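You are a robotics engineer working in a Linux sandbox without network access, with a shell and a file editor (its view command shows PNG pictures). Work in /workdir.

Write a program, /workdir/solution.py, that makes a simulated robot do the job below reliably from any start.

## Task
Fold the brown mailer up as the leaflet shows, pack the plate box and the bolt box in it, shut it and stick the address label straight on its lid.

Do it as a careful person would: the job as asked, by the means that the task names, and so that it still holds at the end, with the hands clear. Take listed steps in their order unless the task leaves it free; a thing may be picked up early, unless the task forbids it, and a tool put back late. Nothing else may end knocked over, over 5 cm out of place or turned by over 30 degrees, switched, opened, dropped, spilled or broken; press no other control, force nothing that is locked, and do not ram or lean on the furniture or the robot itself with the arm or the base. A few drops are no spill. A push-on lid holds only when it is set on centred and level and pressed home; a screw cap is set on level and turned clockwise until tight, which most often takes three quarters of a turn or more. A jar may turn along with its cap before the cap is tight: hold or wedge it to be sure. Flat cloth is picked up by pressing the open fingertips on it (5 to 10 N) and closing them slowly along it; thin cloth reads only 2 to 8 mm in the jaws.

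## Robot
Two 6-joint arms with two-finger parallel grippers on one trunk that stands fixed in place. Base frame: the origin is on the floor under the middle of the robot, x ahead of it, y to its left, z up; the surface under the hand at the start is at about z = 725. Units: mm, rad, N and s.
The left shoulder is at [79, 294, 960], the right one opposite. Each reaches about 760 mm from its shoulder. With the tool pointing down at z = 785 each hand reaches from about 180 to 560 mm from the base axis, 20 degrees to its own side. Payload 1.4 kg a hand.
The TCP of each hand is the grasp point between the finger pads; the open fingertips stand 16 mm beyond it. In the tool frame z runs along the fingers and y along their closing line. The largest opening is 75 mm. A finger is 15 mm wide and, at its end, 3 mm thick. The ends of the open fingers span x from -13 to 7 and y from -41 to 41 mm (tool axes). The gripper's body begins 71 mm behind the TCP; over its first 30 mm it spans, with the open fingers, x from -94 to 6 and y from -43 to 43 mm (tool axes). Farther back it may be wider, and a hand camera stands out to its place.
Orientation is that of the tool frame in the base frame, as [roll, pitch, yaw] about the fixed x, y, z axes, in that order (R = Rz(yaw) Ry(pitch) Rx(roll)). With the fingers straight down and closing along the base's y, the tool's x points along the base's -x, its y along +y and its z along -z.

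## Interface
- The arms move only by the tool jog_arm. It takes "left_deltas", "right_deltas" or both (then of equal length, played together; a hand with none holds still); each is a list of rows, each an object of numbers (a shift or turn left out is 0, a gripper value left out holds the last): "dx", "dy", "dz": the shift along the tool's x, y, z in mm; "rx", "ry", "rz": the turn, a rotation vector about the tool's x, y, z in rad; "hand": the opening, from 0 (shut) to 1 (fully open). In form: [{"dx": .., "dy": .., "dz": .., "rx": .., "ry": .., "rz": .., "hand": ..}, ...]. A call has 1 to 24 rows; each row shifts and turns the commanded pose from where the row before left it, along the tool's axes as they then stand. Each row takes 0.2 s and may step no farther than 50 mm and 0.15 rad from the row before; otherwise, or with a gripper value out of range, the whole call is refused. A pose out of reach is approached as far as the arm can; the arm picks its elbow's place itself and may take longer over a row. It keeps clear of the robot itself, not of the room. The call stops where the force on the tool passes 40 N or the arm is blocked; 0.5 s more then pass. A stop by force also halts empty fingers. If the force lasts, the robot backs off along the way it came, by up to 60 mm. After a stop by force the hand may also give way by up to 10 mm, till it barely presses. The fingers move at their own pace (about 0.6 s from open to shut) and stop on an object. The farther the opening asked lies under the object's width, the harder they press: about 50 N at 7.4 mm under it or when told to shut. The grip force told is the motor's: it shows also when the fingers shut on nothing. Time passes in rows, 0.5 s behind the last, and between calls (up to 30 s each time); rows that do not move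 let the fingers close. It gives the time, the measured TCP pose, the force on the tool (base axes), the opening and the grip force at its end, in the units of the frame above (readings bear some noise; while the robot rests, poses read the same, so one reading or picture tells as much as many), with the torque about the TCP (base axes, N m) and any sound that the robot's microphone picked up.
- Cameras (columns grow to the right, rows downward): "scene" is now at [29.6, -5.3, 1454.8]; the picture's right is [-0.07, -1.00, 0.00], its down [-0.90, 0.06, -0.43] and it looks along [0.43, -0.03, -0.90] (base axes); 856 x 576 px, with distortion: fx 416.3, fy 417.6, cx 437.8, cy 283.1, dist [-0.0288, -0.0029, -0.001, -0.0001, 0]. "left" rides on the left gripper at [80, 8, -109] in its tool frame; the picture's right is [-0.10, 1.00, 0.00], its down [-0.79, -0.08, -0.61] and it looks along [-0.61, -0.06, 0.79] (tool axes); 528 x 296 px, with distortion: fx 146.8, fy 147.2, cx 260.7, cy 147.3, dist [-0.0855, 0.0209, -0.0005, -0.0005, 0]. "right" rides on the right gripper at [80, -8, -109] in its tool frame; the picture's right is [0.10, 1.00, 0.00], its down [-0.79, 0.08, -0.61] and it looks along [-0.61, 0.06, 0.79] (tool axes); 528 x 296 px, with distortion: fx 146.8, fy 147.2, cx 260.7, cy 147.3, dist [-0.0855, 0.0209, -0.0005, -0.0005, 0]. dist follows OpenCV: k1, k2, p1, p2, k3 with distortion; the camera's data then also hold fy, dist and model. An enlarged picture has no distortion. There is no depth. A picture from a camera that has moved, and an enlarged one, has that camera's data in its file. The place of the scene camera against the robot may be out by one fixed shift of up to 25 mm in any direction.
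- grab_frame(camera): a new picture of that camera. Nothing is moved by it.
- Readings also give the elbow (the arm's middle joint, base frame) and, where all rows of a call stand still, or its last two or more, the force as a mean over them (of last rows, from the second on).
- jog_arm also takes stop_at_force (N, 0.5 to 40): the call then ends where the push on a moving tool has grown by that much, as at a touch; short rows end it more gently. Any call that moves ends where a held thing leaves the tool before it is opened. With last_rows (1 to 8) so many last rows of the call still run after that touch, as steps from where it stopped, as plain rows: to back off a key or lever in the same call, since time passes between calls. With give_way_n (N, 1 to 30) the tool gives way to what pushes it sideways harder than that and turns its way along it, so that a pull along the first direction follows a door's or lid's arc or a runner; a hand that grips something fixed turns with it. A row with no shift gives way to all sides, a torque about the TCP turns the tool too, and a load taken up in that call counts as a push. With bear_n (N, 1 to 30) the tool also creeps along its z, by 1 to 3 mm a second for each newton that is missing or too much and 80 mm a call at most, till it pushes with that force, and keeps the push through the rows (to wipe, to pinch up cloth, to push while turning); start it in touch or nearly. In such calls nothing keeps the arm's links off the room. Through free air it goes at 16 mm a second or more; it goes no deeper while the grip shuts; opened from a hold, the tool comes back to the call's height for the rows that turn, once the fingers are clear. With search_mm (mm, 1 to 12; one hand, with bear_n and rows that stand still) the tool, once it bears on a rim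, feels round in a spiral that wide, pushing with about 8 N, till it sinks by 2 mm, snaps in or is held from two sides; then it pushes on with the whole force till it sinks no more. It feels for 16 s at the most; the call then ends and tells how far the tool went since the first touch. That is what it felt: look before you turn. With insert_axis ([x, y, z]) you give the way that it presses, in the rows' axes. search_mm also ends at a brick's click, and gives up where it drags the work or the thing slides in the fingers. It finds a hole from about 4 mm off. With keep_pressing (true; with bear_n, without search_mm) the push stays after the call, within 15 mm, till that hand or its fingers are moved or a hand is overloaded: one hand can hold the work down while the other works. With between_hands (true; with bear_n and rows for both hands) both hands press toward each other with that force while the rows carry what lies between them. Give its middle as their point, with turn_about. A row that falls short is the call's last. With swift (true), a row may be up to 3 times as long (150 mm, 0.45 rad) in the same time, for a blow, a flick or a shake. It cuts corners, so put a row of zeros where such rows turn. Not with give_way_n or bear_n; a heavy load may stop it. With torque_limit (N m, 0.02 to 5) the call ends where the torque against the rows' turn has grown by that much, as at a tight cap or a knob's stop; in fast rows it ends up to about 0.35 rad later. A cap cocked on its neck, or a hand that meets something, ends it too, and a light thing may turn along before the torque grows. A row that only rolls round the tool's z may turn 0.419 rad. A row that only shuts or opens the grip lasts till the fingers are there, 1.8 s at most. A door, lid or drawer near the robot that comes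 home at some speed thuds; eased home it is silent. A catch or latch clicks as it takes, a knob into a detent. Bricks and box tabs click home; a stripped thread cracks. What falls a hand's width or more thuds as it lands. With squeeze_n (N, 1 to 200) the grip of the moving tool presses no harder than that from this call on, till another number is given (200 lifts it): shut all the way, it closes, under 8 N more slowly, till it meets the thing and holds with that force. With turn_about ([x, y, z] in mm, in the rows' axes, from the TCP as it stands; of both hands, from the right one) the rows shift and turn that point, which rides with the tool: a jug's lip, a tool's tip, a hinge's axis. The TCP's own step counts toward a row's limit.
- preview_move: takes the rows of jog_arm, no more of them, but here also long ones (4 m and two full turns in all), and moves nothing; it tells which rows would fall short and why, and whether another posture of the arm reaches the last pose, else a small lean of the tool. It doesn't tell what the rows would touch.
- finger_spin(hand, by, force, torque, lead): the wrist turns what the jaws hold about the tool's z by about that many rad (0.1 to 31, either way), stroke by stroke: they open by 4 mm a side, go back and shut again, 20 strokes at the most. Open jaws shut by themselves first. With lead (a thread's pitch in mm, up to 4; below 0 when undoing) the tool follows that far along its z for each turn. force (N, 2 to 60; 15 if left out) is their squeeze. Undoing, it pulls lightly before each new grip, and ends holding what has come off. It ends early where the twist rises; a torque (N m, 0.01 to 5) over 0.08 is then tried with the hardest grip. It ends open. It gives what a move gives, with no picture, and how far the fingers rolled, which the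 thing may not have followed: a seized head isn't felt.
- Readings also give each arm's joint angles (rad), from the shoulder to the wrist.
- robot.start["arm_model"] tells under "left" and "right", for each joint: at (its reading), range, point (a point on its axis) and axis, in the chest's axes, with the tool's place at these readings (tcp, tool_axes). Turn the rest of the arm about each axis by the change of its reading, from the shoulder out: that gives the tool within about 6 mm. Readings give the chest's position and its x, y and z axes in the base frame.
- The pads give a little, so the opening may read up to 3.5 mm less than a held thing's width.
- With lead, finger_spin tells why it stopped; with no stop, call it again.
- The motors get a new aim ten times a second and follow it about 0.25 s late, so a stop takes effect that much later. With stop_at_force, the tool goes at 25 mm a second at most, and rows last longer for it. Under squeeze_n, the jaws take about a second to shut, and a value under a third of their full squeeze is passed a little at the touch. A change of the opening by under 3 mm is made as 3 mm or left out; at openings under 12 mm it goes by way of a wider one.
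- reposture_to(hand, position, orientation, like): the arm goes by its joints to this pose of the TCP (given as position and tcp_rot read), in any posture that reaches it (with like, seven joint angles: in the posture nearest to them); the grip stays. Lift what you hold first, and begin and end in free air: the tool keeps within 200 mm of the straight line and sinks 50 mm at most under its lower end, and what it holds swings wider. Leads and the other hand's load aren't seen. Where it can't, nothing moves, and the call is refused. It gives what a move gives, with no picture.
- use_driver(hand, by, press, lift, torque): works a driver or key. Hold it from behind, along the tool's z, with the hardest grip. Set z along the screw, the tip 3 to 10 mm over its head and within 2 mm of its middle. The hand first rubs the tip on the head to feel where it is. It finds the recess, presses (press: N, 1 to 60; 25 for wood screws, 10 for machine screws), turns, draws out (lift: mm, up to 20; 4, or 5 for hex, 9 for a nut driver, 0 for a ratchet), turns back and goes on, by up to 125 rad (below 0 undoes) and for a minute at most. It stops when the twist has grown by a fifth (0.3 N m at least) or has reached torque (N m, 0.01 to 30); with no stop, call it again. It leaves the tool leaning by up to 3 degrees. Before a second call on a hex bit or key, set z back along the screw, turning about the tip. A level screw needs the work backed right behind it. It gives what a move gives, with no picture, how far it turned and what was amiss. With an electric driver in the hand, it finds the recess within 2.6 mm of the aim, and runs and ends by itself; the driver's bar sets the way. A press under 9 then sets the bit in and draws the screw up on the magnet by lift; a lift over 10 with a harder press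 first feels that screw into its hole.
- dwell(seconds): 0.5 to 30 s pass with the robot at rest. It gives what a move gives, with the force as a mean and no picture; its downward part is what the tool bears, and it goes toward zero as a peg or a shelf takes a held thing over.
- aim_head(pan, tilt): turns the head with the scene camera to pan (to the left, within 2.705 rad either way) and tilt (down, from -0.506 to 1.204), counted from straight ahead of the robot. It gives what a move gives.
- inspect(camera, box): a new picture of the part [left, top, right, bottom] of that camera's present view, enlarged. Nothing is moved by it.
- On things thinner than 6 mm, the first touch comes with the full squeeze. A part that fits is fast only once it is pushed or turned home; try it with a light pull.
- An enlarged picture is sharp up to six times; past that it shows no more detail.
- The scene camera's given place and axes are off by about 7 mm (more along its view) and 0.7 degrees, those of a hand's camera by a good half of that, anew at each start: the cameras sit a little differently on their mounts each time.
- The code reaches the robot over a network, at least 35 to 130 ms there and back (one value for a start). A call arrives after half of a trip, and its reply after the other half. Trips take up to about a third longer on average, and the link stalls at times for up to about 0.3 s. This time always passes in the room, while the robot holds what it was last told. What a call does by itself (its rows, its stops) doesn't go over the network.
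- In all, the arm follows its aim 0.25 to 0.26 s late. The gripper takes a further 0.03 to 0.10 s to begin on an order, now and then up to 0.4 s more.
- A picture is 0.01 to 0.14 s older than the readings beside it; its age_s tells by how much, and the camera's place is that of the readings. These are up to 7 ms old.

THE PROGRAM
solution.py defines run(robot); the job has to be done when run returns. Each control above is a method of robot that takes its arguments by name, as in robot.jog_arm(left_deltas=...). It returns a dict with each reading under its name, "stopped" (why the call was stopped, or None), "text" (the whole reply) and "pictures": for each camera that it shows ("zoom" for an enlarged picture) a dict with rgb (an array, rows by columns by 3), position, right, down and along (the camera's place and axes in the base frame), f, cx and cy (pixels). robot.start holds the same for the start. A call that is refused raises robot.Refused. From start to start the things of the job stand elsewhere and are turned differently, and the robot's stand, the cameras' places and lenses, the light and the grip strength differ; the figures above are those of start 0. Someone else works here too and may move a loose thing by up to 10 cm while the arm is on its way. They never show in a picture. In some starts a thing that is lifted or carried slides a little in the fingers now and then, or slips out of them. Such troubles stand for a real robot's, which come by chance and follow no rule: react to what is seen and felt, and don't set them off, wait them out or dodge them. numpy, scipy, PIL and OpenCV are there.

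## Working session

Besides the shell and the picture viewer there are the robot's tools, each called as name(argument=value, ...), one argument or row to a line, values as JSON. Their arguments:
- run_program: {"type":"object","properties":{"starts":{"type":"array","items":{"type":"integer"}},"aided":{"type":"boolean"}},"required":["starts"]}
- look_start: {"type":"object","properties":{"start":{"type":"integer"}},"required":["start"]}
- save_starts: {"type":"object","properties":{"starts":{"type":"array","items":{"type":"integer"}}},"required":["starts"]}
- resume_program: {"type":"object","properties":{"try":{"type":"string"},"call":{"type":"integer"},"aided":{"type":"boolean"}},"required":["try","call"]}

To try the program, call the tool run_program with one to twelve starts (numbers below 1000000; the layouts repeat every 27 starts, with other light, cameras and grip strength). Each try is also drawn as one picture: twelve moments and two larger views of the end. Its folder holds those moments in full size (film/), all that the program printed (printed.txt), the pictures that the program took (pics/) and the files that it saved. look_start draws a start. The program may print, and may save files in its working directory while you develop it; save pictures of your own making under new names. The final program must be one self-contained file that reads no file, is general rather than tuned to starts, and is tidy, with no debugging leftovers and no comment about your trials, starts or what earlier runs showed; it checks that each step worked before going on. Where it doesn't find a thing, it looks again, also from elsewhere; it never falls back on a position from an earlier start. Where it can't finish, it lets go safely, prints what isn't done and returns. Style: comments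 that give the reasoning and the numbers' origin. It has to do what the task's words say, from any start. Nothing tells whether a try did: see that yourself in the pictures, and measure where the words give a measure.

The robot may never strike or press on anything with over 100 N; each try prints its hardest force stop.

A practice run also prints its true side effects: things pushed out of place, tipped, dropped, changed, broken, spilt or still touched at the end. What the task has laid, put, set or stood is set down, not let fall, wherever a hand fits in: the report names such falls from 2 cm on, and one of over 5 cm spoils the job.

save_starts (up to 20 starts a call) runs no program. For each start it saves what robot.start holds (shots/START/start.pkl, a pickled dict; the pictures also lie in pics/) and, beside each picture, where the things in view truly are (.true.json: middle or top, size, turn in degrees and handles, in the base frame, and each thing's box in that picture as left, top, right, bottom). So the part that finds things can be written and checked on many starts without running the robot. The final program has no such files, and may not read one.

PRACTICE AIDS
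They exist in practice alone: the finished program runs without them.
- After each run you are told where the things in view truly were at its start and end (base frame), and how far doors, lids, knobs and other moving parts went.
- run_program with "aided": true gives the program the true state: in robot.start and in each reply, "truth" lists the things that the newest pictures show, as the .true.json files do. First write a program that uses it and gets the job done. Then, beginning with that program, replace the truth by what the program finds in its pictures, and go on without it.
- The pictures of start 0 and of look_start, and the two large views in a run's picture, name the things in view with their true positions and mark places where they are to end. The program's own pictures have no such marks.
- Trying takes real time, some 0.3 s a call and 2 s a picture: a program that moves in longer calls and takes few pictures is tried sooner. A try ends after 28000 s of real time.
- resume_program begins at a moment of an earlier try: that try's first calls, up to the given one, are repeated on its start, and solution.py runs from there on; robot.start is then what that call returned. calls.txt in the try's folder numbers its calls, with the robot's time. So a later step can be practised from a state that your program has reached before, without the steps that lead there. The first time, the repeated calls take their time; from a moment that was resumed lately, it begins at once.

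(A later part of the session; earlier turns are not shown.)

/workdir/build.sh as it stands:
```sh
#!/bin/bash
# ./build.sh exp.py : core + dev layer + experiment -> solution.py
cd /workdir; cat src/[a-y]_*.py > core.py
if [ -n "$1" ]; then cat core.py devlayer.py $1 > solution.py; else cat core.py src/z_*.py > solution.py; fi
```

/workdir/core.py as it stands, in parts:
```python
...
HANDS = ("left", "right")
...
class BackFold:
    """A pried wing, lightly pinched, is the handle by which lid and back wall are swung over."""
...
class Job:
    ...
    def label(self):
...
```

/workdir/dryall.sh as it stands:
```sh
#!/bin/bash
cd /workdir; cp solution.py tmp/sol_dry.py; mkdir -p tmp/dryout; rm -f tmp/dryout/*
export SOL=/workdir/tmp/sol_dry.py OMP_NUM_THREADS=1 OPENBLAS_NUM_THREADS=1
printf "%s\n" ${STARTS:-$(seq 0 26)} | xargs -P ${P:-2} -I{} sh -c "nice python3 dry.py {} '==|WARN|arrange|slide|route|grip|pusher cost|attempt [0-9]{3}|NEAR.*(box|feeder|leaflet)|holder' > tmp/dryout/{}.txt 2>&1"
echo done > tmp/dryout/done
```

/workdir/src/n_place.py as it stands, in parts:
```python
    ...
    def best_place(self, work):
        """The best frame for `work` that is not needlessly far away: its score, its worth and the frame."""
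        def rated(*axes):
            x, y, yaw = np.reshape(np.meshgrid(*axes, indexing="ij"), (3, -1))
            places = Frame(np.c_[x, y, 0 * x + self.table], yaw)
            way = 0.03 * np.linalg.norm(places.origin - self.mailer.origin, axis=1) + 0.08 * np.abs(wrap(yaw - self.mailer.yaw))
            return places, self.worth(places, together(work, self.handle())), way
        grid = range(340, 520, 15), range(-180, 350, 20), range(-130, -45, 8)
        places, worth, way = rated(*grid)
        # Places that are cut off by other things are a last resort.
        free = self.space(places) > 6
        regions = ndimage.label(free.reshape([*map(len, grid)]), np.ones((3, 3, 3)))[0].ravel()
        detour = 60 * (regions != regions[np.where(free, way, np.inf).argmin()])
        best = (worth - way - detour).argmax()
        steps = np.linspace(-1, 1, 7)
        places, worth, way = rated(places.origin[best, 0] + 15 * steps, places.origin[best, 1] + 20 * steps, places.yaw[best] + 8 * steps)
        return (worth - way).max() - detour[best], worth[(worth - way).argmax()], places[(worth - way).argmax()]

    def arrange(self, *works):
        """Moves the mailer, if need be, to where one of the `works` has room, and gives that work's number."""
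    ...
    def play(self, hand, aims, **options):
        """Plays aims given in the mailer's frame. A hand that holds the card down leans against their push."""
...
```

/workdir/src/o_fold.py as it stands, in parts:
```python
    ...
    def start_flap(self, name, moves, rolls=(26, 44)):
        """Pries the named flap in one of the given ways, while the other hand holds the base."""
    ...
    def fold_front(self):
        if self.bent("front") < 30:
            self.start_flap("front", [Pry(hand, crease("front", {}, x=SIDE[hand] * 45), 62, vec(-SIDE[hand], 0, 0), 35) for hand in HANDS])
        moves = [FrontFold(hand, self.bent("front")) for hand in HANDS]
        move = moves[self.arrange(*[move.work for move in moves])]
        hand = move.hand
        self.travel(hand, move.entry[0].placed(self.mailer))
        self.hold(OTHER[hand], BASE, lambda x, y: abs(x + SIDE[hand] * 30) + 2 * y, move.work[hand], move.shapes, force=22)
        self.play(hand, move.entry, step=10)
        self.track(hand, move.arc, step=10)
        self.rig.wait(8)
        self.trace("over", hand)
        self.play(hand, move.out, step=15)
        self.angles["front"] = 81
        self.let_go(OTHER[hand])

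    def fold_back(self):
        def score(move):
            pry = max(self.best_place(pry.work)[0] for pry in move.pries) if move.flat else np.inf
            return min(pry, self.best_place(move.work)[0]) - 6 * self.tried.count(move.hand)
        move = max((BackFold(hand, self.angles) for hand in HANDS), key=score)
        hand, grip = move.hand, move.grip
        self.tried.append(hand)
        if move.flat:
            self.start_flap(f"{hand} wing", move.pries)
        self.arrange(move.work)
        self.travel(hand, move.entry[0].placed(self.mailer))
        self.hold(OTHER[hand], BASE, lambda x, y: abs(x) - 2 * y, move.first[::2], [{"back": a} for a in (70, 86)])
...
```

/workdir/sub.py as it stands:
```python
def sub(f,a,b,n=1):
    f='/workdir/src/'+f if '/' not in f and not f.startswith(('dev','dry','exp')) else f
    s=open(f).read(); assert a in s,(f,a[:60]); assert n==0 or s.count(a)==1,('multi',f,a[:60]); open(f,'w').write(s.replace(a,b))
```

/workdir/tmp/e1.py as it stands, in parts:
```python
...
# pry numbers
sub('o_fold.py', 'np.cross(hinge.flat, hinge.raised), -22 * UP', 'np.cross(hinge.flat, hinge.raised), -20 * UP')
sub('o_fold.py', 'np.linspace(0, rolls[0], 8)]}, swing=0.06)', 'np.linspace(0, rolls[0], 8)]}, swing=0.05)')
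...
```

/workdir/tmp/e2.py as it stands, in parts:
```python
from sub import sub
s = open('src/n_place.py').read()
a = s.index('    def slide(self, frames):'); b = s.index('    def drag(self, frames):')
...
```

```bash
cd /workdir && cat > tmp/e9.py <<'EOF'
from sub import sub
sub('n_place.py', '''        # Places that are cut off by other things are a last resort.
        free = self.space(places) > 6
        regions = ndimage.label(free.reshape([*map(len, grid)]), np.ones((3, 3, 3)))[0].ravel()
        detour = 60 * (regions != regions[np.where(free, way, np.inf).argmin()])
''', '''        # Places beyond a narrow pass between other things are second best, those cut off a last resort.
        space, detour = self.space(places), 0
        for width, price in ((8, 12), (2, 45)):
            regions = ndimage.label((space > width).reshape([*map(len, grid)]), np.ones((3, 3, 3)))[0].ravel()
            detour = detour + price * (regions != regions[np.where(space > width, way, np.inf).argmin()])
''')
sub('o_fold.py', '''        def score(move):
            pry = max(self.best_place(pry.work)[0] for pry in move.pries) if move.flat else np.inf
            return min(pry, self.best_place(move.work)[0]) - 6 * self.tried.count(move.hand)
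        move = max((BackFold(hand, self.angles) for hand in HANDS), key=score)
        hand, grip = move.hand, move.grip
        self.tried.append(hand)
        if move.flat:
            self.start_flap(f"{hand} wing", move.pries)
        self.arrange(move.work)
''', '''        ready = lambda move: not move.flat or f"{move.hand} wing" in self.pried

        def score(move):
            pry = np.inf if ready(move) else max(self.best_place(pry.work)[0] for pry in move.pries)
            return min(pry, self.best_place(move.work)[0]) - 6 * self.tried.count(move.hand)
        move = max((BackFold(hand, self.angles) for hand in HANDS), key=score)
        hand, grip = move.hand, move.grip
        self.tried.append(hand)
        if not ready(move):
            self.start_flap(f"{hand} wing", move.pries)
        self.arrange(move.work)
''')
sub('o_fold.py', '''        self.play(hand, move.entry, step=10)
        self.play(hand, move.pinch[:-1], step=10)
''', '''        self.pried.discard(f"{hand} wing")
        self.play(hand, move.entry, step=10)
        self.play(hand, move.pinch[:-1], step=10)
''')
EOF
PYTHONPATH=. python3 tmp/e9.py; ./build.sh whole.py; STARTS="13 4" ./dryall.sh; python3 drysum.py 13 4 | cut -c1-300; for s in 13 4; do grep -E "==|arrange|route" tmp/dryout/$s.txt | cut -c1-130 | sed -n '/back wall/,/left back ear/p' | head -14; done
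```

```text
13 sl9 bws:route5 bws:worth10 bbp:grip-29,20,40 N:draw/bolt 1
4 sl8 :Wtravel lsc:route7 lsc:Wdraw bws:route5 bws:worth9 rwf:route9 rwf:Wtravel rwf:worth11
== 272s back wall stand
   arrange from [395. 213.] -79 worth [-320. -209. -320.] to [330.  53.] -66 worth 10
   route cost 80 space 5
   arrange from [331. 153.] -69 worth [-110.  -81. -295.] to [330.  53.] -66 worth 10
   route cost 70 space 5
   arranged [330.  53.] -66 worth [  10.   10. -130.]
   arrange from [330.  53.] -66 worth [-204.] to [395. 300.] -95 worth 21
   route cost 92 space 5
   arrange from [332. 162.] -81 worth [-46.] to [395. 300.] -95 worth 21
   route cost 38 space 37
   arrange from [364. 250.] -92 worth [0.] to [395. 300.] -95 worth 21
   route cost 25 space 36
   arranged [395. 300.] -95 worth [21.]
   arrange from [395. 300.] -95 worth [-320.] to [410. 167.] -87 worth 20
== 445s back wall stand
   arranged [385. 187.] 291 worth [20. 21. 20.]
   arrange from [385. 187.] 291 worth [-133.] to [465.  80.] -66 worth 9
   route cost 56 space 5
   arrange from [424. 125.] 294 worth [-46.] to [465.  80.] -66 worth 9
   route cost 41 space 5
   arranged [465.  80.] 294 worth [9.]
   arranged [465.  80.] 294 worth [22.]
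== 698s left back ear folded i
```

run_program(
  starts=[1,3,4,14,22,25,26,2,6,8,13,20],
  aided=true,
)

```text
start 1: the program ran to its end; ended at 1850 s after 928 calls; force stops 1, the hardest at 40 N; side effects: none; picture: runs/125_start1/film.png
truly, at the start (base frame, mm): brown mailer middle [348.0, 35.0, 726.0], turned -107.0 degrees; plate box middle [387.0, 444.0, 735.0], turned 5.0 degrees; brown mailer inside top [352.0, 33.0, 728.0], turned -107.0 degrees; bolt box middle [600.0, 233.0, 734.0], turned -106.0 degrees; address label middle [327.0, -321.0, 800.0], turned -92.0 degrees; brown mailer right outer wall middle [308.0, -99.0, 726.0], turned to 0.0 degrees (shut 90.0, open 0.0); brown mailer left front ear middle [299.0, 188.0, 726.0], turned to -0.0 degrees (shut 90.0, open 0.0); brown mailer right wall top middle [297.0, -133.0, 726.0], turned to 0.0 degrees (shut 90.0, open 0.0); brown mailer left wall top middle [399.0, 202.0, 726.0], turned to 0.0 degrees (shut 90.0, open 0.0); brown mailer left outer wall middle [389.0, 169.0, 726.0], turned to 0.0 degrees (shut 90.0, open 0.0); brown mailer left inner wall middle [409.0, 235.0, 726.0], turned to 0.0 degrees (shut 90.0, open 0.0); brown mailer right back ear middle [398.0, -119.0, 726.0], turned to 0.0 degrees (shut 90.0, open 0.0); brown mailer right inner wall middle [288.0, -166.0, 726.0], turned to 0.0 degrees (shut 90.0, open 0.0); brown mailer right front ear middle [222.0, -65.0, 726.0], turned to -0.0 degrees (shut 90.0, open 0.0); brown mailer back wall middle [437.0, 8.0, 726.0], turned to -0.0 degrees (shut 90.0, open 0.0); brown mailer front wall middle [259.0, 62.0, 726.0], turned to 0.0 degrees (shut 90.0, open 0.0)
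truly, at the end (base frame, mm): brown mailer middle [440.0, 23.0, 726.0], turned -93.0 degrees; plate box middle [387.0, 444.0, 735.0], turned 5.0 degrees; brown mailer inside top [444.0, 23.0, 728.0], turned -93.0 degrees; bolt box middle [600.0, 233.0, 734.0], turned -106.0 degrees; address label middle [327.0, -321.0, 800.0], turned -92.0 degrees; label feeder middle [373.0, -322.0, 762.0], turned -92.0 degrees; brown mailer left wall top middle [449.0, 170.0, 781.0], turned to 4.5 degrees (shut 90.0, open 0.0); brown mailer right inner wall middle [428.0, -180.0, 745.0], turned to 34.0 degrees (shut 90.0, open 0.0); brown mailer left inner wall middle [448.0, 146.0, 801.0], turned to 85.8 degrees (shut 90.0, open 0.0); brown mailer left front ear middle [404.0, 132.0, 763.0], turned to 86.7 degrees (shut 90.0, open 0.0); brown mailer left outer wall middle [448.0, 150.0, 752.0], turned to 54.2 degrees (shut 90.0, open 0.0); brown mailer right front ear middle [363.0, -105.0, 756.0], turned to -0.6 degrees (shut 90.0, open 0.0); brown mailer right wall top middle [430.0, -152.0, 727.0], turned to 0.5 degrees (shut 90.0, open 0.0); brown mailer left lid wing middle [537.0, 137.0, 847.0], turned to 15.6 degrees (shut 90.0, open 0.0); brown mailer right lid wing middle [526.0, -103.0, 846.0], turned to 6.9 degrees (shut 90.0, open 0.0); brown mailer right outer wall middle [432.0, -117.0, 727.0], turned to 0.4 degrees (shut 90.0, open 0.0)
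truly, parts that move: brown mailer right outer wall turns from 90 (shut) to 0 (open) degrees: 0 at the start, -0.1 to 2.1 on the way, 0.4 at the end; brown mailer left front ear turns from 90 (shut) to 0 (open) degrees: -0 at the start, -0.7 to 155.1 on the way, 86.7 at the end; brown mailer right wall top turns from 90 (shut) to 0 (open) degrees: 0 at the start, -1.5 to 11.9 on the way, 0.5 at the end; brown mailer left wall top turns from 90 (shut) to 0 (open) degrees: 0 at the start, -0.1 to 16.4 on the way, 4.5 at the end; brown mailer left outer wall turns from 90 (shut) to 0 (open) degrees: 0 at the start, -0.1 to 95.4 on the way, 54.2 at the end; brown mailer left inner wall turns from 90 (shut) to 0 (open) degrees: 0 at the start, 0 to 144.7 on the way, 85.8 at the end; brown mailer right back ear turns from 90 (shut) to 0 (open) degrees: 0 at the start, -4 to 0.2 on the way, -1 at the end; brown mailer right inner wall turns from 90 (shut) to 0 (open) degrees: 0 at the start, 0 to 67.9 on the way, 34 at the end

start 3: the program ran to its end; ended at 1248 s after 660 calls; force stops 1, the hardest at 40 N; side effects: none; picture: runs/125_start3/film.png
truly, at the start (base frame, mm): brown mailer middle [317.0, -15.0, 726.0], turned 141.0 degrees; plate box middle [342.0, 360.0, 735.0], turned -168.0 degrees; brown mailer inside top [314.0, -18.0, 728.0], turned 141.0 degrees; bolt box middle [545.0, 196.0, 734.0], turned 18.0 degrees; address label middle [314.0, -396.0, 800.0], turned -114.0 degrees; brown mailer left back ear middle [362.0, -169.0, 726.0], turned to 0.0 degrees (shut 90.0, open 0.0); brown mailer back wall middle [258.0, -87.0, 726.0], turned to -0.0 degrees (shut 90.0, open 0.0); brown mailer right front ear middle [272.0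, 140.0, 726.0], turned to -0.0 degrees (shut 90.0, open 0.0); brown mailer left lid wing middle [293.0, -234.0, 726.0], turned to 0.0 degrees (shut 90.0, open 0.0); brown mailer lid middle [200.0, -158.0, 726.0], turned to -0.0 degrees (shut 90.0, open 0.0); brown mailer front wall middle [375.0, 57.0, 726.0], turned to 0.0 degrees (shut 90.0, open 0.0); brown mailer left outer wall middle [425.0, -103.0, 726.0], turned to 0.0 degrees (shut 90.0, open 0.0); brown mailer right outer wall middle [208.0, 74.0, 726.0], turned to 0.0 degrees (shut 90.0, open 0.0); brown mailer left wall top middle [453.0, -125.0, 726.0], turned to 0.0 degrees (shut 90.0, open 0.0); brown mailer right wall top middle [181.0, 96.0, 726.0], turned to 0.0 degrees (shut 90.0, open 0.0); brown mailer right inner wall middle [155.0, 117.0, 726.0], turned to 0.0 degrees (shut 90.0, open 0.0)
truly, at the end (base frame, mm): brown mailer middle [366.0, 1.0, 726.0], turned -89.0 degrees; plate box middle [342.0, 360.0, 735.0], turned -168.0 degrees; brown mailer inside top [370.0, 1.0, 728.0], turned -89.0 degrees; bolt box middle [540.0, 210.0, 734.0], turned 2.0 degrees; address label middle [314.0, -396.0, 800.0], turned -114.0 degrees; label feeder middle [356.0, -414.0, 762.0], turned -114.0 degrees; brown mailer right inner wall middle [369.0, -201.0, 746.0], turned to 38.0 degrees (shut 90.0, open 0.0); brown mailer left inner wall middle [362.0, 204.0, 745.0], turned to 36.2 degrees (shut 90.0, open 0.0); brown mailer right wall top middle [368.0, -174.0, 727.0], turned to 1.3 degrees (shut 90.0, open 0.0); brown mailer left wall top middle [363.0, 176.0, 727.0], turned to 1.0 degrees (shut 90.0, open 0.0); brown mailer right front ear middle [276.0, -133.0, 727.0], turned to 0.0 degrees (shut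 90.0, open 0.0); brown mailer right outer wall middle [368.0, -139.0, 727.0], turned to 0.0 degrees (shut 90.0, open 0.0); brown mailer left outer wall middle [363.0, 141.0, 727.0], turned to 0.0 degrees (shut 90.0, open 0.0); brown mailer left front ear middle [272.0, 132.0, 727.0], turned to 0.1 degrees (shut 90.0, open 0.0); brown mailer left back ear middle [455.0, 135.0, 727.0], turned to 0.0 degrees (shut 90.0, open 0.0); brown mailer right back ear middle [459.0, -130.0, 727.0], turned to 0.0 degrees (shut 90.0, open 0.0)
truly, parts that move: brown mailer left back ear turns from 90 (shut) to 0 (open) degrees: 0 at the start, 0 to 0.1 on the way, 0 at the end; brown mailer back wall turns from 90 (shut) to 0 (open) degrees: -0 at the start, -0 to -0 on the way, 0 at the end; brown mailer right front ear turns from 90 (shut) to 0 (open) degrees: -0 at the start, -0 to -0 on the way, 0 at the end; brown mailer left lid wing turns from 90 (shut) to 0 (open) degrees: 0 at the start, -0.2 to 0.2 on the way, 0.1 at the end; brown mailer lid turns from 90 (shut) to 0 (open) degrees: -0 at the start, -0 to 0.1 on the way, -0 at the end; brown mailer front wall turns from 90 (shut) to 0 (open) degrees: 0 at the start, 0 to 0.1 on the way, 0 at the end; brown mailer left outer wall turns from 90 (shut) to 0 (open) degrees: 0 at the start, -0.1 to 0.6 on the way, 0 at the end; brown mailer right outer wall turns from 90 (shut) to 0 (open) degrees: 0 at the start, -0.1 to 0 on the way, 0 at the end

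start 4: the program ran to its end; ended at 955 s after 465 calls; force stops 0; side effects: none; picture: runs/125_start4/film.png
truly, at the start (base frame, mm): brown mailer middle [526.0, 241.0, 726.0], turned 155.0 degrees; plate box middle [444.0, 441.0, 735.0], turned 16.0 degrees; brown mailer inside top [524.0, 237.0, 728.0], turned 155.0 degrees; bolt box middle [502.0, 601.0, 734.0], turned 44.0 degrees; address label middle [359.0, -178.0, 800.0], turned -62.0 degrees; brown mailer right lid wing middle [337.0, 125.0, 726.0], turned to 0.0 degrees (shut 90.0, open 0.0); brown mailer tuck flap middle [409.0, -5.0, 726.0], turned to -0.0 degrees (shut 90.0, open 0.0); label feeder middle [399.0, -157.0, 762.0], turned -62.0 degrees; brown mailer lid middle [447.0, 74.0, 726.0], turned to -0.0 degrees (shut 90.0, open 0.0); brown mailer right back ear middle [367.0, 214.0, 726.0], turned to 0.0 degrees (shut 90.0, open 0.0); brown mailer back wall middle [486.0, 156.0, 726.0], turned to -0.0 degrees (shut 90.0, open 0.0); brown mailer left lid wing middle [555.0, 21.0, 726.0], turned to 0.0 degrees (shut 90.0, open 0.0); brown mailer right inner wall middle [337.0, 330.0, 726.0], turned to 0.0 degrees (shut 90.0, open 0.0); brown mailer right outer wall middle [399.0, 301.0, 726.0], turned to 0.0 degrees (shut 90.0, open 0.0); brown mailer right wall top middle [368.0, 316.0, 726.0], turned to 0.0 degrees (shut 90.0, open 0.0); brown mailer left back ear middle [606.0, 101.0, 726.0], turned to 0.0 degrees (shut 90.0, open 0.0)
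truly, at the end (base frame, mm): brown mailer middle [392.0, 209.0, 727.0], turned -66.0 degrees; plate box middle [444.0, 442.0, 735.0], turned 16.0 degrees; brown mailer inside top [396.0, 210.0, 728.0], turned -66.0 degrees; bolt box middle [502.0, 601.0, 734.0], turned 44.0 degrees; address label middle [359.0, -178.0, 800.0], turned -62.0 degrees; brown mailer left inner wall middle [308.0, 397.0, 739.0], turned to 24.4 degrees (shut 90.0, open 0.0); brown mailer left wall top middle [321.0, 368.0, 727.0], turned to -0.2 degrees (shut 90.0, open 0.0); brown mailer left outer wall middle [335.0, 337.0, 727.0], turned to 0.0 degrees (shut 90.0, open 0.0); brown mailer left front ear middle [254.0, 292.0, 727.0], turned to 0.1 degrees (shut 90.0, open 0.0); brown mailer left back ear middle [422.0, 367.0, 727.0], turned to 0.1 degrees (shut 90.0, open 0.0); brown mailer left lid wing middle [513.0, 394.0, 727.0], turned to 0.1 degrees (shut 90.0, open 0.0); brown mailer front wall middle [307.0, 171.0, 727.0], turned to 0.0 degrees (shut 90.0, open 0.0); brown mailer back wall middle [477.0, 246.0, 727.0], turned to 0.0 degrees (shut 90.0, open 0.0); label feeder middle [399.0, -157.0, 762.0], turned -62.0 degrees; brown mailer lid middle [561.0, 283.0, 727.0], turned to -0.0 degrees (shut 90.0, open 0.0); brown mailer right outer wall middle [449.0, 81.0, 727.0], turned to -0.0 degrees (shut 90.0, open 0.0)
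truly, parts that move: brown mailer right lid wing turns from 90 (shut) to 0 (open) degrees: 0 at the start, 0 to 0.2 on the way, 0.1 at the end; brown mailer tuck flap turns from 90 (shut) to 0 (open) degrees: -0 at the start, -0 to 0.2 on the way, 0.2 at the end; brown mailer lid turns from 90 (shut) to 0 (open) degrees: -0 at the start, -0 to -0 on the way, -0 at the end; brown mailer right back ear turns from 90 (shut) to 0 (open) degrees: 0 at the start, 0 to 0.1 on the way, 0 at the end; brown mailer back wall turns from 90 (shut) to 0 (open) degrees: -0 at the start, -0 to -0 on the way, 0 at the end; brown mailer left lid wing turns from 90 (shut) to 0 (open) degrees: 0 at the start, 0 to 0.1 on the way, 0.1 at the end; brown mailer right inner wall turns from 90 (shut) to 0 (open) degrees: 0 at the start, 0 to 73.8 on the way, 38.6 at the end; brown mailer right outer wall turns from 90 (shut) to 0 (open) degrees: 0 at the start, -0.1 to 0 on the way, -0 at the end

start 14: the program ran to its end; ended at 668 s after 334 calls; force stops 0; side effects: none; picture: runs/125_start14/film.png
truly, at the start (base frame, mm): brown mailer middle [375.0, 160.0, 726.0], turned -98.0 degrees; plate box middle [307.0, 452.0, 735.0], turned 3.0 degrees; brown mailer inside top [379.0, 160.0, 728.0], turned -98.0 degrees; bolt box middle [545.0, 425.0, 734.0], turned 74.0 degrees; address label middle [398.0, -221.0, 800.0], turned -76.0 degrees; brown mailer right front ear middle [264.0, 43.0, 726.0], turned to -0.0 degrees (shut 90.0, open 0.0); brown mailer right wall top middle [349.0, -13.0, 726.0], turned to 0.0 degrees (shut 90.0, open 0.0); brown mailer right outer wall middle [354.0, 22.0, 726.0], turned to 0.0 degrees (shut 90.0, open 0.0);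 brown mailer right inner wall middle [344.0, -46.0, 726.0], turned to 0.0 degrees (shut 90.0, open 0.0); brown mailer left front ear middle [303.0, 305.0, 726.0], turned to -0.0 degrees (shut 90.0, open 0.0); brown mailer front wall middle [283.0, 174.0, 726.0], turned to 0.0 degrees (shut 90.0, open 0.0); brown mailer right back ear middle [446.0, 16.0, 726.0], turned to 0.0 degrees (shut 90.0, open 0.0); brown mailer left outer wall middle [395.0, 299.0, 726.0], turned to 0.0 degrees (shut 90.0, open 0.0); brown mailer left wall top middle [400.0, 333.0, 726.0], turned to 0.0 degrees (shut 90.0, open 0.0); brown mailer left inner wall middle [406.0, 367.0, 726.0], turned to 0.0 degrees (shut 90.0, open 0.0); brown mailer back wall middle [467.0, 147.0, 726.0], turned to -0.0 degrees (shut 90.0, open 0.0)
truly, at the end (base frame, mm): brown mailer middle [398.0, 161.0, 727.0], turned -85.0 degrees; plate box middle [307.0, 452.0, 735.0], turned 3.0 degrees; brown mailer inside top [402.0, 162.0, 728.0], turned -85.0 degrees; bolt box middle [545.0, 425.0, 734.0], turned 74.0 degrees; address label middle [398.0, -221.0, 800.0], turned -76.0 degrees; brown mailer left inner wall middle [379.0, 369.0, 735.0], turned to 16.3 degrees (shut 90.0, open 0.0); brown mailer left wall top middle [382.0, 336.0, 727.0], turned to -0.2 degrees (shut 90.0, open 0.0); brown mailer left front ear middle [295.0, 285.0, 727.0], turned to 0.0 degrees (shut 90.0, open 0.0); brown mailer left outer wall middle [385.0, 301.0, 727.0], turned to 0.0 degrees (shut 90.0, open 0.0); label feeder middle [442.0, -210.0, 762.0], turned -76.0 degrees; brown mailer left back ear middle [477.0, 302.0, 727.0], turned to 0.0 degrees (shut 90.0, open 0.0); brown mailer front wall middle [306.0, 153.0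, 727.0], turned to 0.0 degrees (shut 90.0, open 0.0); brown mailer left lid wing middle [572.0, 299.0, 727.0], turned to 0.0 degrees (shut 90.0, open 0.0); brown mailer back wall middle [491.0, 170.0, 726.0], turned to -0.0 degrees (shut 90.0, open 0.0); brown mailer lid middle [582.0, 179.0, 726.0], turned to 0.0 degrees (shut 90.0, open 0.0); brown mailer right inner wall middle [417.0, -40.0, 746.0], turned to 38.1 degrees (shut 90.0, open 0.0)
truly, parts that move: brown mailer right front ear turns from 90 (shut) to 0 (open) degrees: -0 at the start, -0 to -0 on the way, 0 at the end; brown mailer right wall top turns from 90 (shut) to 0 (open) degrees: 0 at the start, -1.2 to 11.7 on the way, 1.2 at the end; brown mailer right outer wall turns from 90 (shut) to 0 (open) degrees: 0 at the start, -0.1 to 0.1 on the way, 0 at the end; brown mailer right inner wall turns from 90 (shut) to 0 (open) degrees: 0 at the start, 0 to 71.5 on the way, 38.1 at the end; brown mailer left front ear turns from 90 (shut) to 0 (open) degrees: -0 at the start, -0 to -0 on the way, 0 at the end; brown mailer front wall turns from 90 (shut) to 0 (open) degrees: 0 at the start, 0 to 0 on the way, 0 at the end; brown mailer right back ear turns from 90 (shut) to 0 (open) degrees: 0 at the start, 0 to 0 on the way, 0 at the end; brown mailer left outer wall turns from 90 (shut) to 0 (open) degrees: 0 at the start, -0.1 to 0 on the way, 0 at the end

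start 22: the program ran to its end; ended at 1713 s after 889 calls; force stops 0; side effects: none; picture: runs/125_start22/film.png
truly, at the start (base frame, mm): brown mailer middle [382.0, -15.0, 726.0], turned -69.0 degrees; plate box middle [450.0, 444.0, 735.0], turned 128.0 degrees; brown mailer inside top [386.0, -14.0, 728.0], turned -69.0 degrees; bolt box middle [610.0, 383.0, 734.0], turned 145.0 degrees; address label middle [369.0, -329.0, 800.0], turned -83.0 degrees; brown mailer front wall middle [295.0, -48.0, 726.0], turned to 0.0 degrees (shut 90.0, open 0.0); brown mailer right front ear middle [343.0, -172.0, 726.0], turned to -0.0 degrees (shut 90.0, open 0.0); brown mailer right outer wall middle [432.0, -146.0, 726.0], turned to 0.0 degrees (shut 90.0, open 0.0); brown mailer right wall top middle [444.0, -179.0, 726.0], turned to 0.0 degrees (shut 90.0, open 0.0); brown mailer right inner wall middle [456.0, -211.0, 726.0], turned to 0.0 degrees (shut 90.0, open 0.0); brown mailer back wall middle [469.0, 18.0, 726.0], turned to -0.0 degrees (shut 90.0, open 0.0); brown mailer right back ear middle [515.0, -107.0, 726.0], turned to 0.0 degrees (shut 90.0, open 0.0); brown mailer left front ear middle [249.0, 76.0, 726.0], turned to -0.0 degrees (shut 90.0, open 0.0); brown mailer left outer wall middle [332.0, 115.0, 726.0], turned to 0.0 degrees (shut 90.0, open 0.0); label feeder middle [414.0, -324.0, 762.0], turned -83.0 degrees; brown mailer left wall top middle [320.0, 148.0, 726.0], turned to 0.0 degrees (shut 90.0, open 0.0)
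truly, at the end (base frame, mm): brown mailer middle [444.0, 54.0, 726.0], turned -66.0 degrees; address label middle [438.0, 51.0, 789.0], turned -68.0 degrees; label feeder middle [414.0, -324.0, 762.0], turned -84.0 degrees; brown mailer left wall top middle [402.0, 151.0, 790.0], turned to 83.3 degrees (shut 90.0, open 0.0); brown mailer left outer wall middle [401.0, 154.0, 758.0], turned to 89.6 degrees (shut 90.0, open 0.0); brown mailer left inner wall middle [404.0, 147.0, 759.0], turned to 96.0 degrees (shut 90.0, open 0.0); brown mailer left lid wing middle [406.0, 144.0, 764.0], turned to 89.1 degrees (shut 90.0, open 0.0); brown mailer left front ear middle [371.0, 137.0, 757.0], turned to 89.5 degrees (shut 90.0, open 0.0); brown mailer lid middle [445.0, 54.0, 787.0], turned to 91.0 degrees (shut 90.0, open 0.0); brown mailer right front ear middle [455.0, -56.0, 757.0], turned to 89.5 degrees (shut 90.0, open 0.0); brown mailer back wall middle [500.0, 79.0, 758.0], turned to 91.2 degrees (shut 90.0, open 0.0); brown mailer front wall middle [388.0, 30.0, 758.0], turned to 89.2 degrees (shut 90.0, open 0.0); brown mailer tuck flap middle [390.0, 31.0, 757.0], turned to 88.6 degrees (shut 90.0, open 0.0); brown mailer right wall top middle [486.0, -42.0, 790.0], turned to 81.4 degrees (shut 90.0, open 0.0); brown mailer right outer wall middle [488.0, -45.0, 758.0], turned to 89.6 degrees (shut 90.0, open 0.0); brown mailer right inner wall middle [485.0, -39.0, 760.0], turned to 97.9 degrees (shut 90.0, open 0.0)
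truly, parts that move: brown mailer front wall turns from 90 (shut) to 0 (open) degrees: 0 at the start, 0 to 134.6 on the way, 89.2 at the end; brown mailer right front ear turns from 90 (shut) to 0 (open) degrees: -0 at the start, -1 to 156.7 on the way, 89.5 at the end; brown mailer right outer wall turns from 90 (shut) to 0 (open) degrees: 0 at the start, -0.1 to 90.5 on the way, 89.6 at the end; brown mailer right wall top turns from 90 (shut) to 0 (open) degrees: 0 at the start, -0.2 to 82.6 on the way, 81.4 at the end; brown mailer right inner wall turns from 90 (shut) to 0 (open) degrees: 0 at the start, 0 to 134.8 on the way, 97.9 at the end; brown mailer back wall turns from 90 (shut) to 0 (open) degrees: -0 at the start, -0 to 91.2 on the way, 91.2 at the end; brown mailer right back ear turns from 90 (shut) to 0 (open) degrees: 0 at the start, -4.5 to 162 on the way, 89.6 at the end; brown mailer left front ear turns from 90 (shut) to 0 (open) degrees: -0 at the start, -1 to 154.3 on the way, 89.5 at the end

start 25: the program ran to its end; ended at 1691 s after 825 calls; force stops 2, the hardest at 41 N; side effects: none; picture: runs/125_start25/film.png
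truly, at the start (base frame, mm): brown mailer middle [445.0, 136.0, 726.0], turned -92.0 degrees; plate box middle [441.0, 571.0, 735.0], turned -131.0 degrees; brown mailer inside top [449.0, 136.0, 728.0], turned -92.0 degrees; bolt box middle [590.0, 327.0, 734.0], turned -3.0 degrees; address label middle [565.0, -279.0, 800.0], turned -70.0 degrees; brown mailer left front ear middle [358.0, 272.0, 726.0], turned to -0.0 degrees (shut 90.0, open 0.0); brown mailer right front ear middle [348.0, 7.0, 726.0], turned to -0.0 degrees (shut 90.0, open 0.0); brown mailer front wall middle [352.0, 139.0, 726.0], turned to 0.0 degrees (shut 90.0, open 0.0); brown mailer left outer wall middle [450.0, 276.0, 726.0], turned to 0.0 degrees (shut 90.0, open 0.0); brown mailer left wall top middle [451.0, 311.0, 726.0], turned to 0.0 degrees (shut 90.0, open 0.0); brown mailer right outer wall middle [439.0, -4.0, 726.0], turned to 0.0 degrees (shut 90.0, open 0.0); brown mailer right wall top middle [438.0, -39.0, 726.0], turned to 0.0 degrees (shut 90.0, open 0.0); brown mailer left inner wall middle [452.0, 345.0, 726.0], turned to 0.0 degrees (shut 90.0, open 0.0); brown mailer right inner wall middle [437.0, -73.0, 726.0], turned to 0.0 degrees (shut 90.0, open 0.0); brown mailer left back ear middle [541.0, 265.0, 726.0], turned to 0.0 degrees (shut 90.0, open 0.0); brown mailer right back ear middle [531.0, 0.0, 726.0], turned to 0.0 degrees (shut 90.0, open 0.0)
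truly, at the end (base frame, mm): brown mailer middle [498.0, -86.0, 726.0], turned -140.0 degrees; plate box middle [441.0, 571.0, 735.0], turned -131.0 degrees; brown mailer inside top [501.0, -89.0, 728.0], turned -140.0 degrees; bolt box middle [590.0, 327.0, 734.0], turned -3.0 degrees; address label middle [566.0, -272.0, 800.0], turned -73.0 degrees; strap tab middle [474.0, -825.0, 748.0], turned 2.0 degrees; brown mailer right lid wing middle [444.0, -208.0, 850.0], turned to 11.4 degrees (shut 90.0, open 0.0); brown mailer right inner wall middle [348.0, -213.0, 764.0], turned to 40.7 degrees (shut 90.0, open 0.0); brown mailer right wall top middle [366.0, -199.0, 739.0], turned to -0.7 degrees (shut 90.0, open 0.0); strap tab middle [566.0, -825.0, 748.0], turned -3.0 degrees
truly, parts that move: brown mailer left front ear turns from 90 (shut) to 0 (open) degrees: -0 at the start, -0 to 158.7 on the way, 89.6 at the end; brown mailer right front ear turns from 90 (shut) to 0 (open) degrees: -0 at the start, -0.2 to 156.5 on the way, 88.4 at the end; brown mailer front wall turns from 90 (shut) to 0 (open) degrees: 0 at the start, 0 to 131.6 on the way, 91.2 at the end; brown mailer left outer wall turns from 90 (shut) to 0 (open) degrees: 0 at the start, -0.1 to 94 on the way, 89.6 at the end; brown mailer left wall top turns from 90 (shut) to 0 (open) degrees: 0 at the start, -0.1 to 85.7 on the way, 84.1 at the end; brown mailer right outer wall turns from 90 (shut) to 0 (open) degrees: 0 at the start, -0.1 to 85.4 on the way, 11.2 at the end; brown mailer right wall top turns from 90 (shut) to 0 (open) degrees: 0 at the start, -7.6 to 14.7 on the way, -0.7 at the end; brown mailer left inner wall turns from 90 (shut) to 0 (open) degrees: 0 at the start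, 0 to 123.9 on the way, 95.2 at the end

start 26: the program ran to its end; ended at 942 s after 484 calls; force stops 0; side effects: none; picture: runs/125_start26/film.png
truly, at the start (base frame, mm): brown mailer middle [352.0, 109.0, 726.0], turned -55.0 degrees; plate box middle [269.0, 583.0, 735.0], turned 71.0 degrees; brown mailer inside top [355.0, 111.0, 728.0], turned -55.0 degrees; bolt box middle [511.0, 440.0, 734.0], turned -35.0 degrees; address label middle [458.0, -201.0, 800.0], turned -88.0 degrees; brown mailer front wall middle [276.0, 56.0, 726.0], turned to 0.0 degrees (shut 90.0, open 0.0); brown mailer right front ear middle [354.0, -52.0, 726.0], turned to -0.0 degrees (shut 90.0, open 0.0); brown mailer right outer wall middle [433.0, -5.0, 726.0], turned to 0.0 degrees (shut 90.0, open 0.0); brown mailer left front ear middle [201.0, 164.0, 726.0], turned to -0.0 degrees (shut 90.0, open 0.0); brown mailer left inner wall middle [231.0, 280.0, 726.0], turned to 0.0 degrees (shut 90.0, open 0.0); brown mailer left wall top middle [251.0, 252.0, 726.0], turned to 0.0 degrees (shut 90.0, open 0.0); brown mailer right wall top middle [453.0, -34.0, 726.0], turned to 0.0 degrees (shut 90.0, open 0.0); brown mailer left outer wall middle [271.0, 223.0, 726.0], turned to 0.0 degrees (shut 90.0, open 0.0); brown mailer left back ear middle [351.0, 270.0, 726.0], turned to 0.0 degrees (shut 90.0, open 0.0); brown mailer right inner wall middle [473.0, -62.0, 726.0], turned to 0.0 degrees (shut 90.0, open 0.0); brown mailer back wall middle [428.0, 163.0, 726.0], turned to -0.0 degrees (shut 90.0, open 0.0)
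truly, at the end (base frame, mm): brown mailer middle [408.0, 197.0, 726.0], turned -83.0 degrees; plate box middle [269.0, 583.0, 735.0], turned 71.0 degrees; brown mailer inside top [411.0, 197.0, 728.0], turned -83.0 degrees; bolt box middle [511.0, 440.0, 734.0], turned -35.0 degrees; address label middle [458.0, -201.0, 800.0], turned -88.0 degrees; brown mailer left inner wall middle [383.0, 398.0, 746.0], turned to 36.7 degrees (shut 90.0, open 0.0); brown mailer left front ear middle [300.0, 317.0, 727.0], turned to 0.0 degrees (shut 90.0, open 0.0); brown mailer left wall top middle [386.0, 371.0, 727.0], turned to 1.0 degrees (shut 90.0, open 0.0); brown mailer left outer wall middle [391.0, 336.0, 727.0], turned to 0.0 degrees (shut 90.0, open 0.0); brown mailer left back ear middle [482.0, 340.0, 727.0], turned to 0.0 degrees (shut 90.0, open 0.0); brown mailer front wall middle [315.0, 186.0, 727.0], turned to 0.0 degrees (shut 90.0, open 0.0); label feeder middle [504.0, -200.0, 762.0], turned -88.0 degrees; brown mailer back wall middle [500.0, 208.0, 727.0], turned to 0.0 degrees (shut 90.0, open 0.0); brown mailer left lid wing middle [577.0, 339.0, 727.0], turned to 0.0 degrees (shut 90.0, open 0.0); brown mailer right front ear middle [333.0, 54.0, 727.0], turned to 0.0 degrees (shut 90.0, open 0.0); brown mailer lid middle [591.0, 219.0, 726.0], turned to -0.0 degrees (shut 90.0, open 0.0)
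truly, parts that move: brown mailer front wall turns from 90 (shut) to 0 (open) degrees: 0 at the start, 0 to 0 on the way, 0 at the end; brown mailer right front ear turns from 90 (shut) to 0 (open) degrees: -0 at the start, -0 to -0 on the way, 0 at the end; brown mailer right outer wall turns from 90 (shut) to 0 (open) degrees: 0 at the start, -0.1 to 0.3 on the way, 0 at the end; brown mailer left front ear turns from 90 (shut) to 0 (open) degrees: -0 at the start, -0 to -0 on the way, 0 at the end; brown mailer left inner wall turns from 90 (shut) to 0 (open) degrees: 0 at the start, 0 to 74.6 on the way, 36.7 at the end; brown mailer left wall top turns from 90 (shut) to 0 (open) degrees: 0 at the start, -0.4 to 11.5 on the way, 1 at the end; brown mailer right wall top turns from 90 (shut) to 0 (open) degrees: 0 at the start, -1.6 to 12.7 on the way, 1.3 at the end; brown mailer left outer wall turns from 90 (shut) to 0 (open) degrees: 0 at the start, -0.1 to 0.2 on the way, 0 at the end

start 2: the program ran to its end; ended at 643 s after 314 calls; force stops 0; side effects: none; picture: runs/125_start2/film.png
truly, at the start (base frame, mm): brown mailer middle [465.0, 60.0, 726.0], turned -48.0 degrees; plate box middle [396.0, 341.0, 735.0], turned 65.0 degrees; brown mailer inside top [468.0, 62.0, 728.0], turned -48.0 degrees; bolt box middle [546.0, 464.0, 734.0], turned -98.0 degrees; address label middle [326.0, -228.0, 800.0], turned -117.0 degrees; brown mailer front wall middle [396.0, -2.0, 726.0], turned to 0.0 degrees (shut 90.0, open 0.0); brown mailer left front ear middle [308.0, 97.0, 726.0], turned to -0.0 degrees (shut 90.0, open 0.0); label feeder middle [367.0, -249.0, 762.0], turned -117.0 degrees; brown mailer right front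 ear middle [486.0, -100.0, 726.0], turned to -0.0 degrees (shut 90.0, open 0.0); brown mailer left inner wall middle [325.0, 215.0, 726.0], turned to 0.0 degrees (shut 90.0, open 0.0); brown mailer left wall top middle [348.0, 190.0, 726.0], turned to 0.0 degrees (shut 90.0, open 0.0); brown mailer left outer wall middle [371.0, 164.0, 726.0], turned to 0.0 degrees (shut 90.0, open 0.0); brown mailer left back ear middle [445.0, 220.0, 726.0], turned to 0.0 degrees (shut 90.0, open 0.0); brown mailer right outer wall middle [559.0, -44.0, 726.0], turned to 0.0 degrees (shut 90.0, open 0.0); brown mailer right wall top middle [582.0, -70.0, 726.0], turned to 0.0 degrees (shut 90.0, open 0.0); brown mailer back wall middle [534.0, 122.0, 726.0], turned to -0.0 degrees (shut 90.0, open 0.0)
truly, at the end (base frame, mm): brown mailer middle [510.0, 16.0, 726.0], turned -68.0 degrees; plate box middle [396.0, 341.0, 735.0], turned 65.0 degrees; brown mailer inside top [514.0, 17.0, 728.0], turned -68.0 degrees; bolt box middle [546.0, 464.0, 734.0], turned -98.0 degrees; address label middle [326.0, -228.0, 800.0], turned -117.0 degrees; label feeder middle [367.0, -249.0, 762.0], turned -117.0 degrees; brown mailer left inner wall middle [432.0, 204.0, 744.0], turned to 34.4 degrees (shut 90.0, open 0.0); brown mailer left wall top middle [443.0, 177.0, 727.0], turned to 0.1 degrees (shut 90.0, open 0.0); brown mailer left outer wall middle [457.0, 145.0, 727.0], turned to 0.0 degrees (shut 90.0, open 0.0); brown mailer left front ear middle [375.0, 103.0, 727.0], turned to 0.0 degrees (shut 90.0, open 0.0); brown mailer right front ear middle [476.0, -142.0, 727.0], turned to 0.0 degrees (shut 90.0, open 0.0); brown mailer left back ear middle [544.0, 173.0, 727.0],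 turned to 0.0 degrees (shut 90.0, open 0.0); brown mailer right inner wall middle [590.0, -178.0, 727.0], turned to -0.0 degrees (shut 90.0, open 0.0)
truly, parts that move: brown mailer front wall turns from 90 (shut) to 0 (open) degrees: 0 at the start, 0 to 0 on the way, 0 at the end; brown mailer left front ear turns from 90 (shut) to 0 (open) degrees: -0 at the start, -0 to -0 on the way, 0 at the end; brown mailer right front ear turns from 90 (shut) to 0 (open) degrees: -0 at the start, -0 to -0 on the way, 0 at the end; brown mailer left inner wall turns from 90 (shut) to 0 (open) degrees: 0 at the start, 0 to 66.6 on the way, 34.4 at the end; brown mailer left wall top turns from 90 (shut) to 0 (open) degrees: 0 at the start, -1.1 to 11.4 on the way, 0.1 at the end; brown mailer left outer wall turns from 90 (shut) to 0 (open) degrees: 0 at the start, -0.1 to 0.1 on the way, 0 at the end; brown mailer left back ear turns from 90 (shut) to 0 (open) degrees: 0 at the start, 0 to 0 on the way, 0 at the end; brown mailer right outer wall turns from 90 (shut) to 0 (open) degrees: 0 at the start, 0 to 0 on the way, 0 at the end

start 6: the program ran to its end; ended at 2738 s after 1354 calls; force stops 4, the hardest at 41 N; side effects: none; picture: runs/125_start6/film.png
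truly, at the start (base frame, mm): brown mailer middle [524.0, 84.0, 726.0], turned 95.0 degrees; plate box middle [353.0, 425.0, 735.0], turned -121.0 degrees; brown mailer inside top [520.0, 83.0, 728.0], turned 95.0 degrees; bolt box middle [498.0, 382.0, 734.0], turned -112.0 degrees; address label middle [314.0, -279.0, 800.0], turned -70.0 degrees; brown mailer left lid wing middle [351.0, -54.0, 726.0], turned to 0.0 degrees (shut 90.0, open 0.0); brown mailer tuck flap middle [253.0, 58.0, 726.0], turned to -0.0 degrees (shut 90.0, open 0.0); brown mailer lid middle [340.0, 66.0, 726.0], turned to -0.0 degrees (shut 90.0, open 0.0); brown mailer left back ear middle [445.0, -57.0, 726.0], turned to 0.0 degrees (shut 90.0, open 0.0); brown mailer back wall middle [431.0, 75.0, 726.0], turned to -0.0 degrees (shut 90.0, open 0.0); brown mailer right lid wing middle [328.0, 186.0, 726.0], turned to 0.0 degrees (shut 90.0, open 0.0); label feeder middle [357.0, -263.0, 762.0], turned -70.0 degrees; brown mailer right back ear middle [420.0, 207.0, 726.0], turned to 0.0 degrees (shut 90.0, open 0.0); brown mailer left outer wall middle [537.0, -56.0, 726.0], turned to 0.0 degrees (shut 90.0, open 0.0); brown mailer left wall top middle [541.0, -90.0, 726.0], turned to 0.0 degrees (shut 90.0, open 0.0); brown mailer right wall top middle [507.0, 258.0, 726.0], turned to 0.0 degrees (shut 90.0, open 0.0)
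truly, at the end (base frame, mm): brown mailer middle [393.0, 195.0, 726.0], turned -78.0 degrees; plate box middle [353.0, 425.0, 735.0], turned -121.0 degrees; brown mailer inside top [397.0, 196.0, 728.0], turned -78.0 degrees; bolt box middle [498.0, 382.0, 734.0], turned -112.0 degrees; address label middle [313.0, -280.0, 800.0], turned -69.0 degrees; brown mailer left lid wing middle [433.0, 327.0, 850.0], turned to 4.9 degrees (shut 90.0, open 0.0); brown mailer left wall top middle [371.0, 298.0, 790.0], turned to 87.3 degrees (shut 90.0, open 0.0); brown mailer left front ear middle [336.0, 291.0, 758.0], turned to 89.5 degrees (shut 90.0, open 0.0); brown mailer left outer wall middle [370.0, 301.0, 758.0], turned to 89.5 degrees (shut 90.0, open 0.0); brown mailer left inner wall middle [371.0, 294.0, 759.0], turned to 92.0 degrees (shut 90.0, open 0.0); brown mailer tuck flap middle [466.0, 211.0, 937.0], turned to 0.1 degrees (shut 90.0, open 0.0); brown mailer left back ear middle [405.0, 305.0, 758.0], turned to 89.5 degrees (shut 90.0, open 0.0); label feeder middle [356.0, -264.0, 762.0], turned -69.0 degrees; brown mailer lid middle [460.0, 210.0, 849.0], turned to -2.3 degrees (shut 90.0, open 0.0); brown mailer front wall middle [331.0, 182.0, 758.0], turned to 87.7 degrees (shut 90.0, open 0.0); brown mailer back wall middle [454.0, 208.0, 758.0], turned to 87.8 degrees (shut 90.0, open 0.0)
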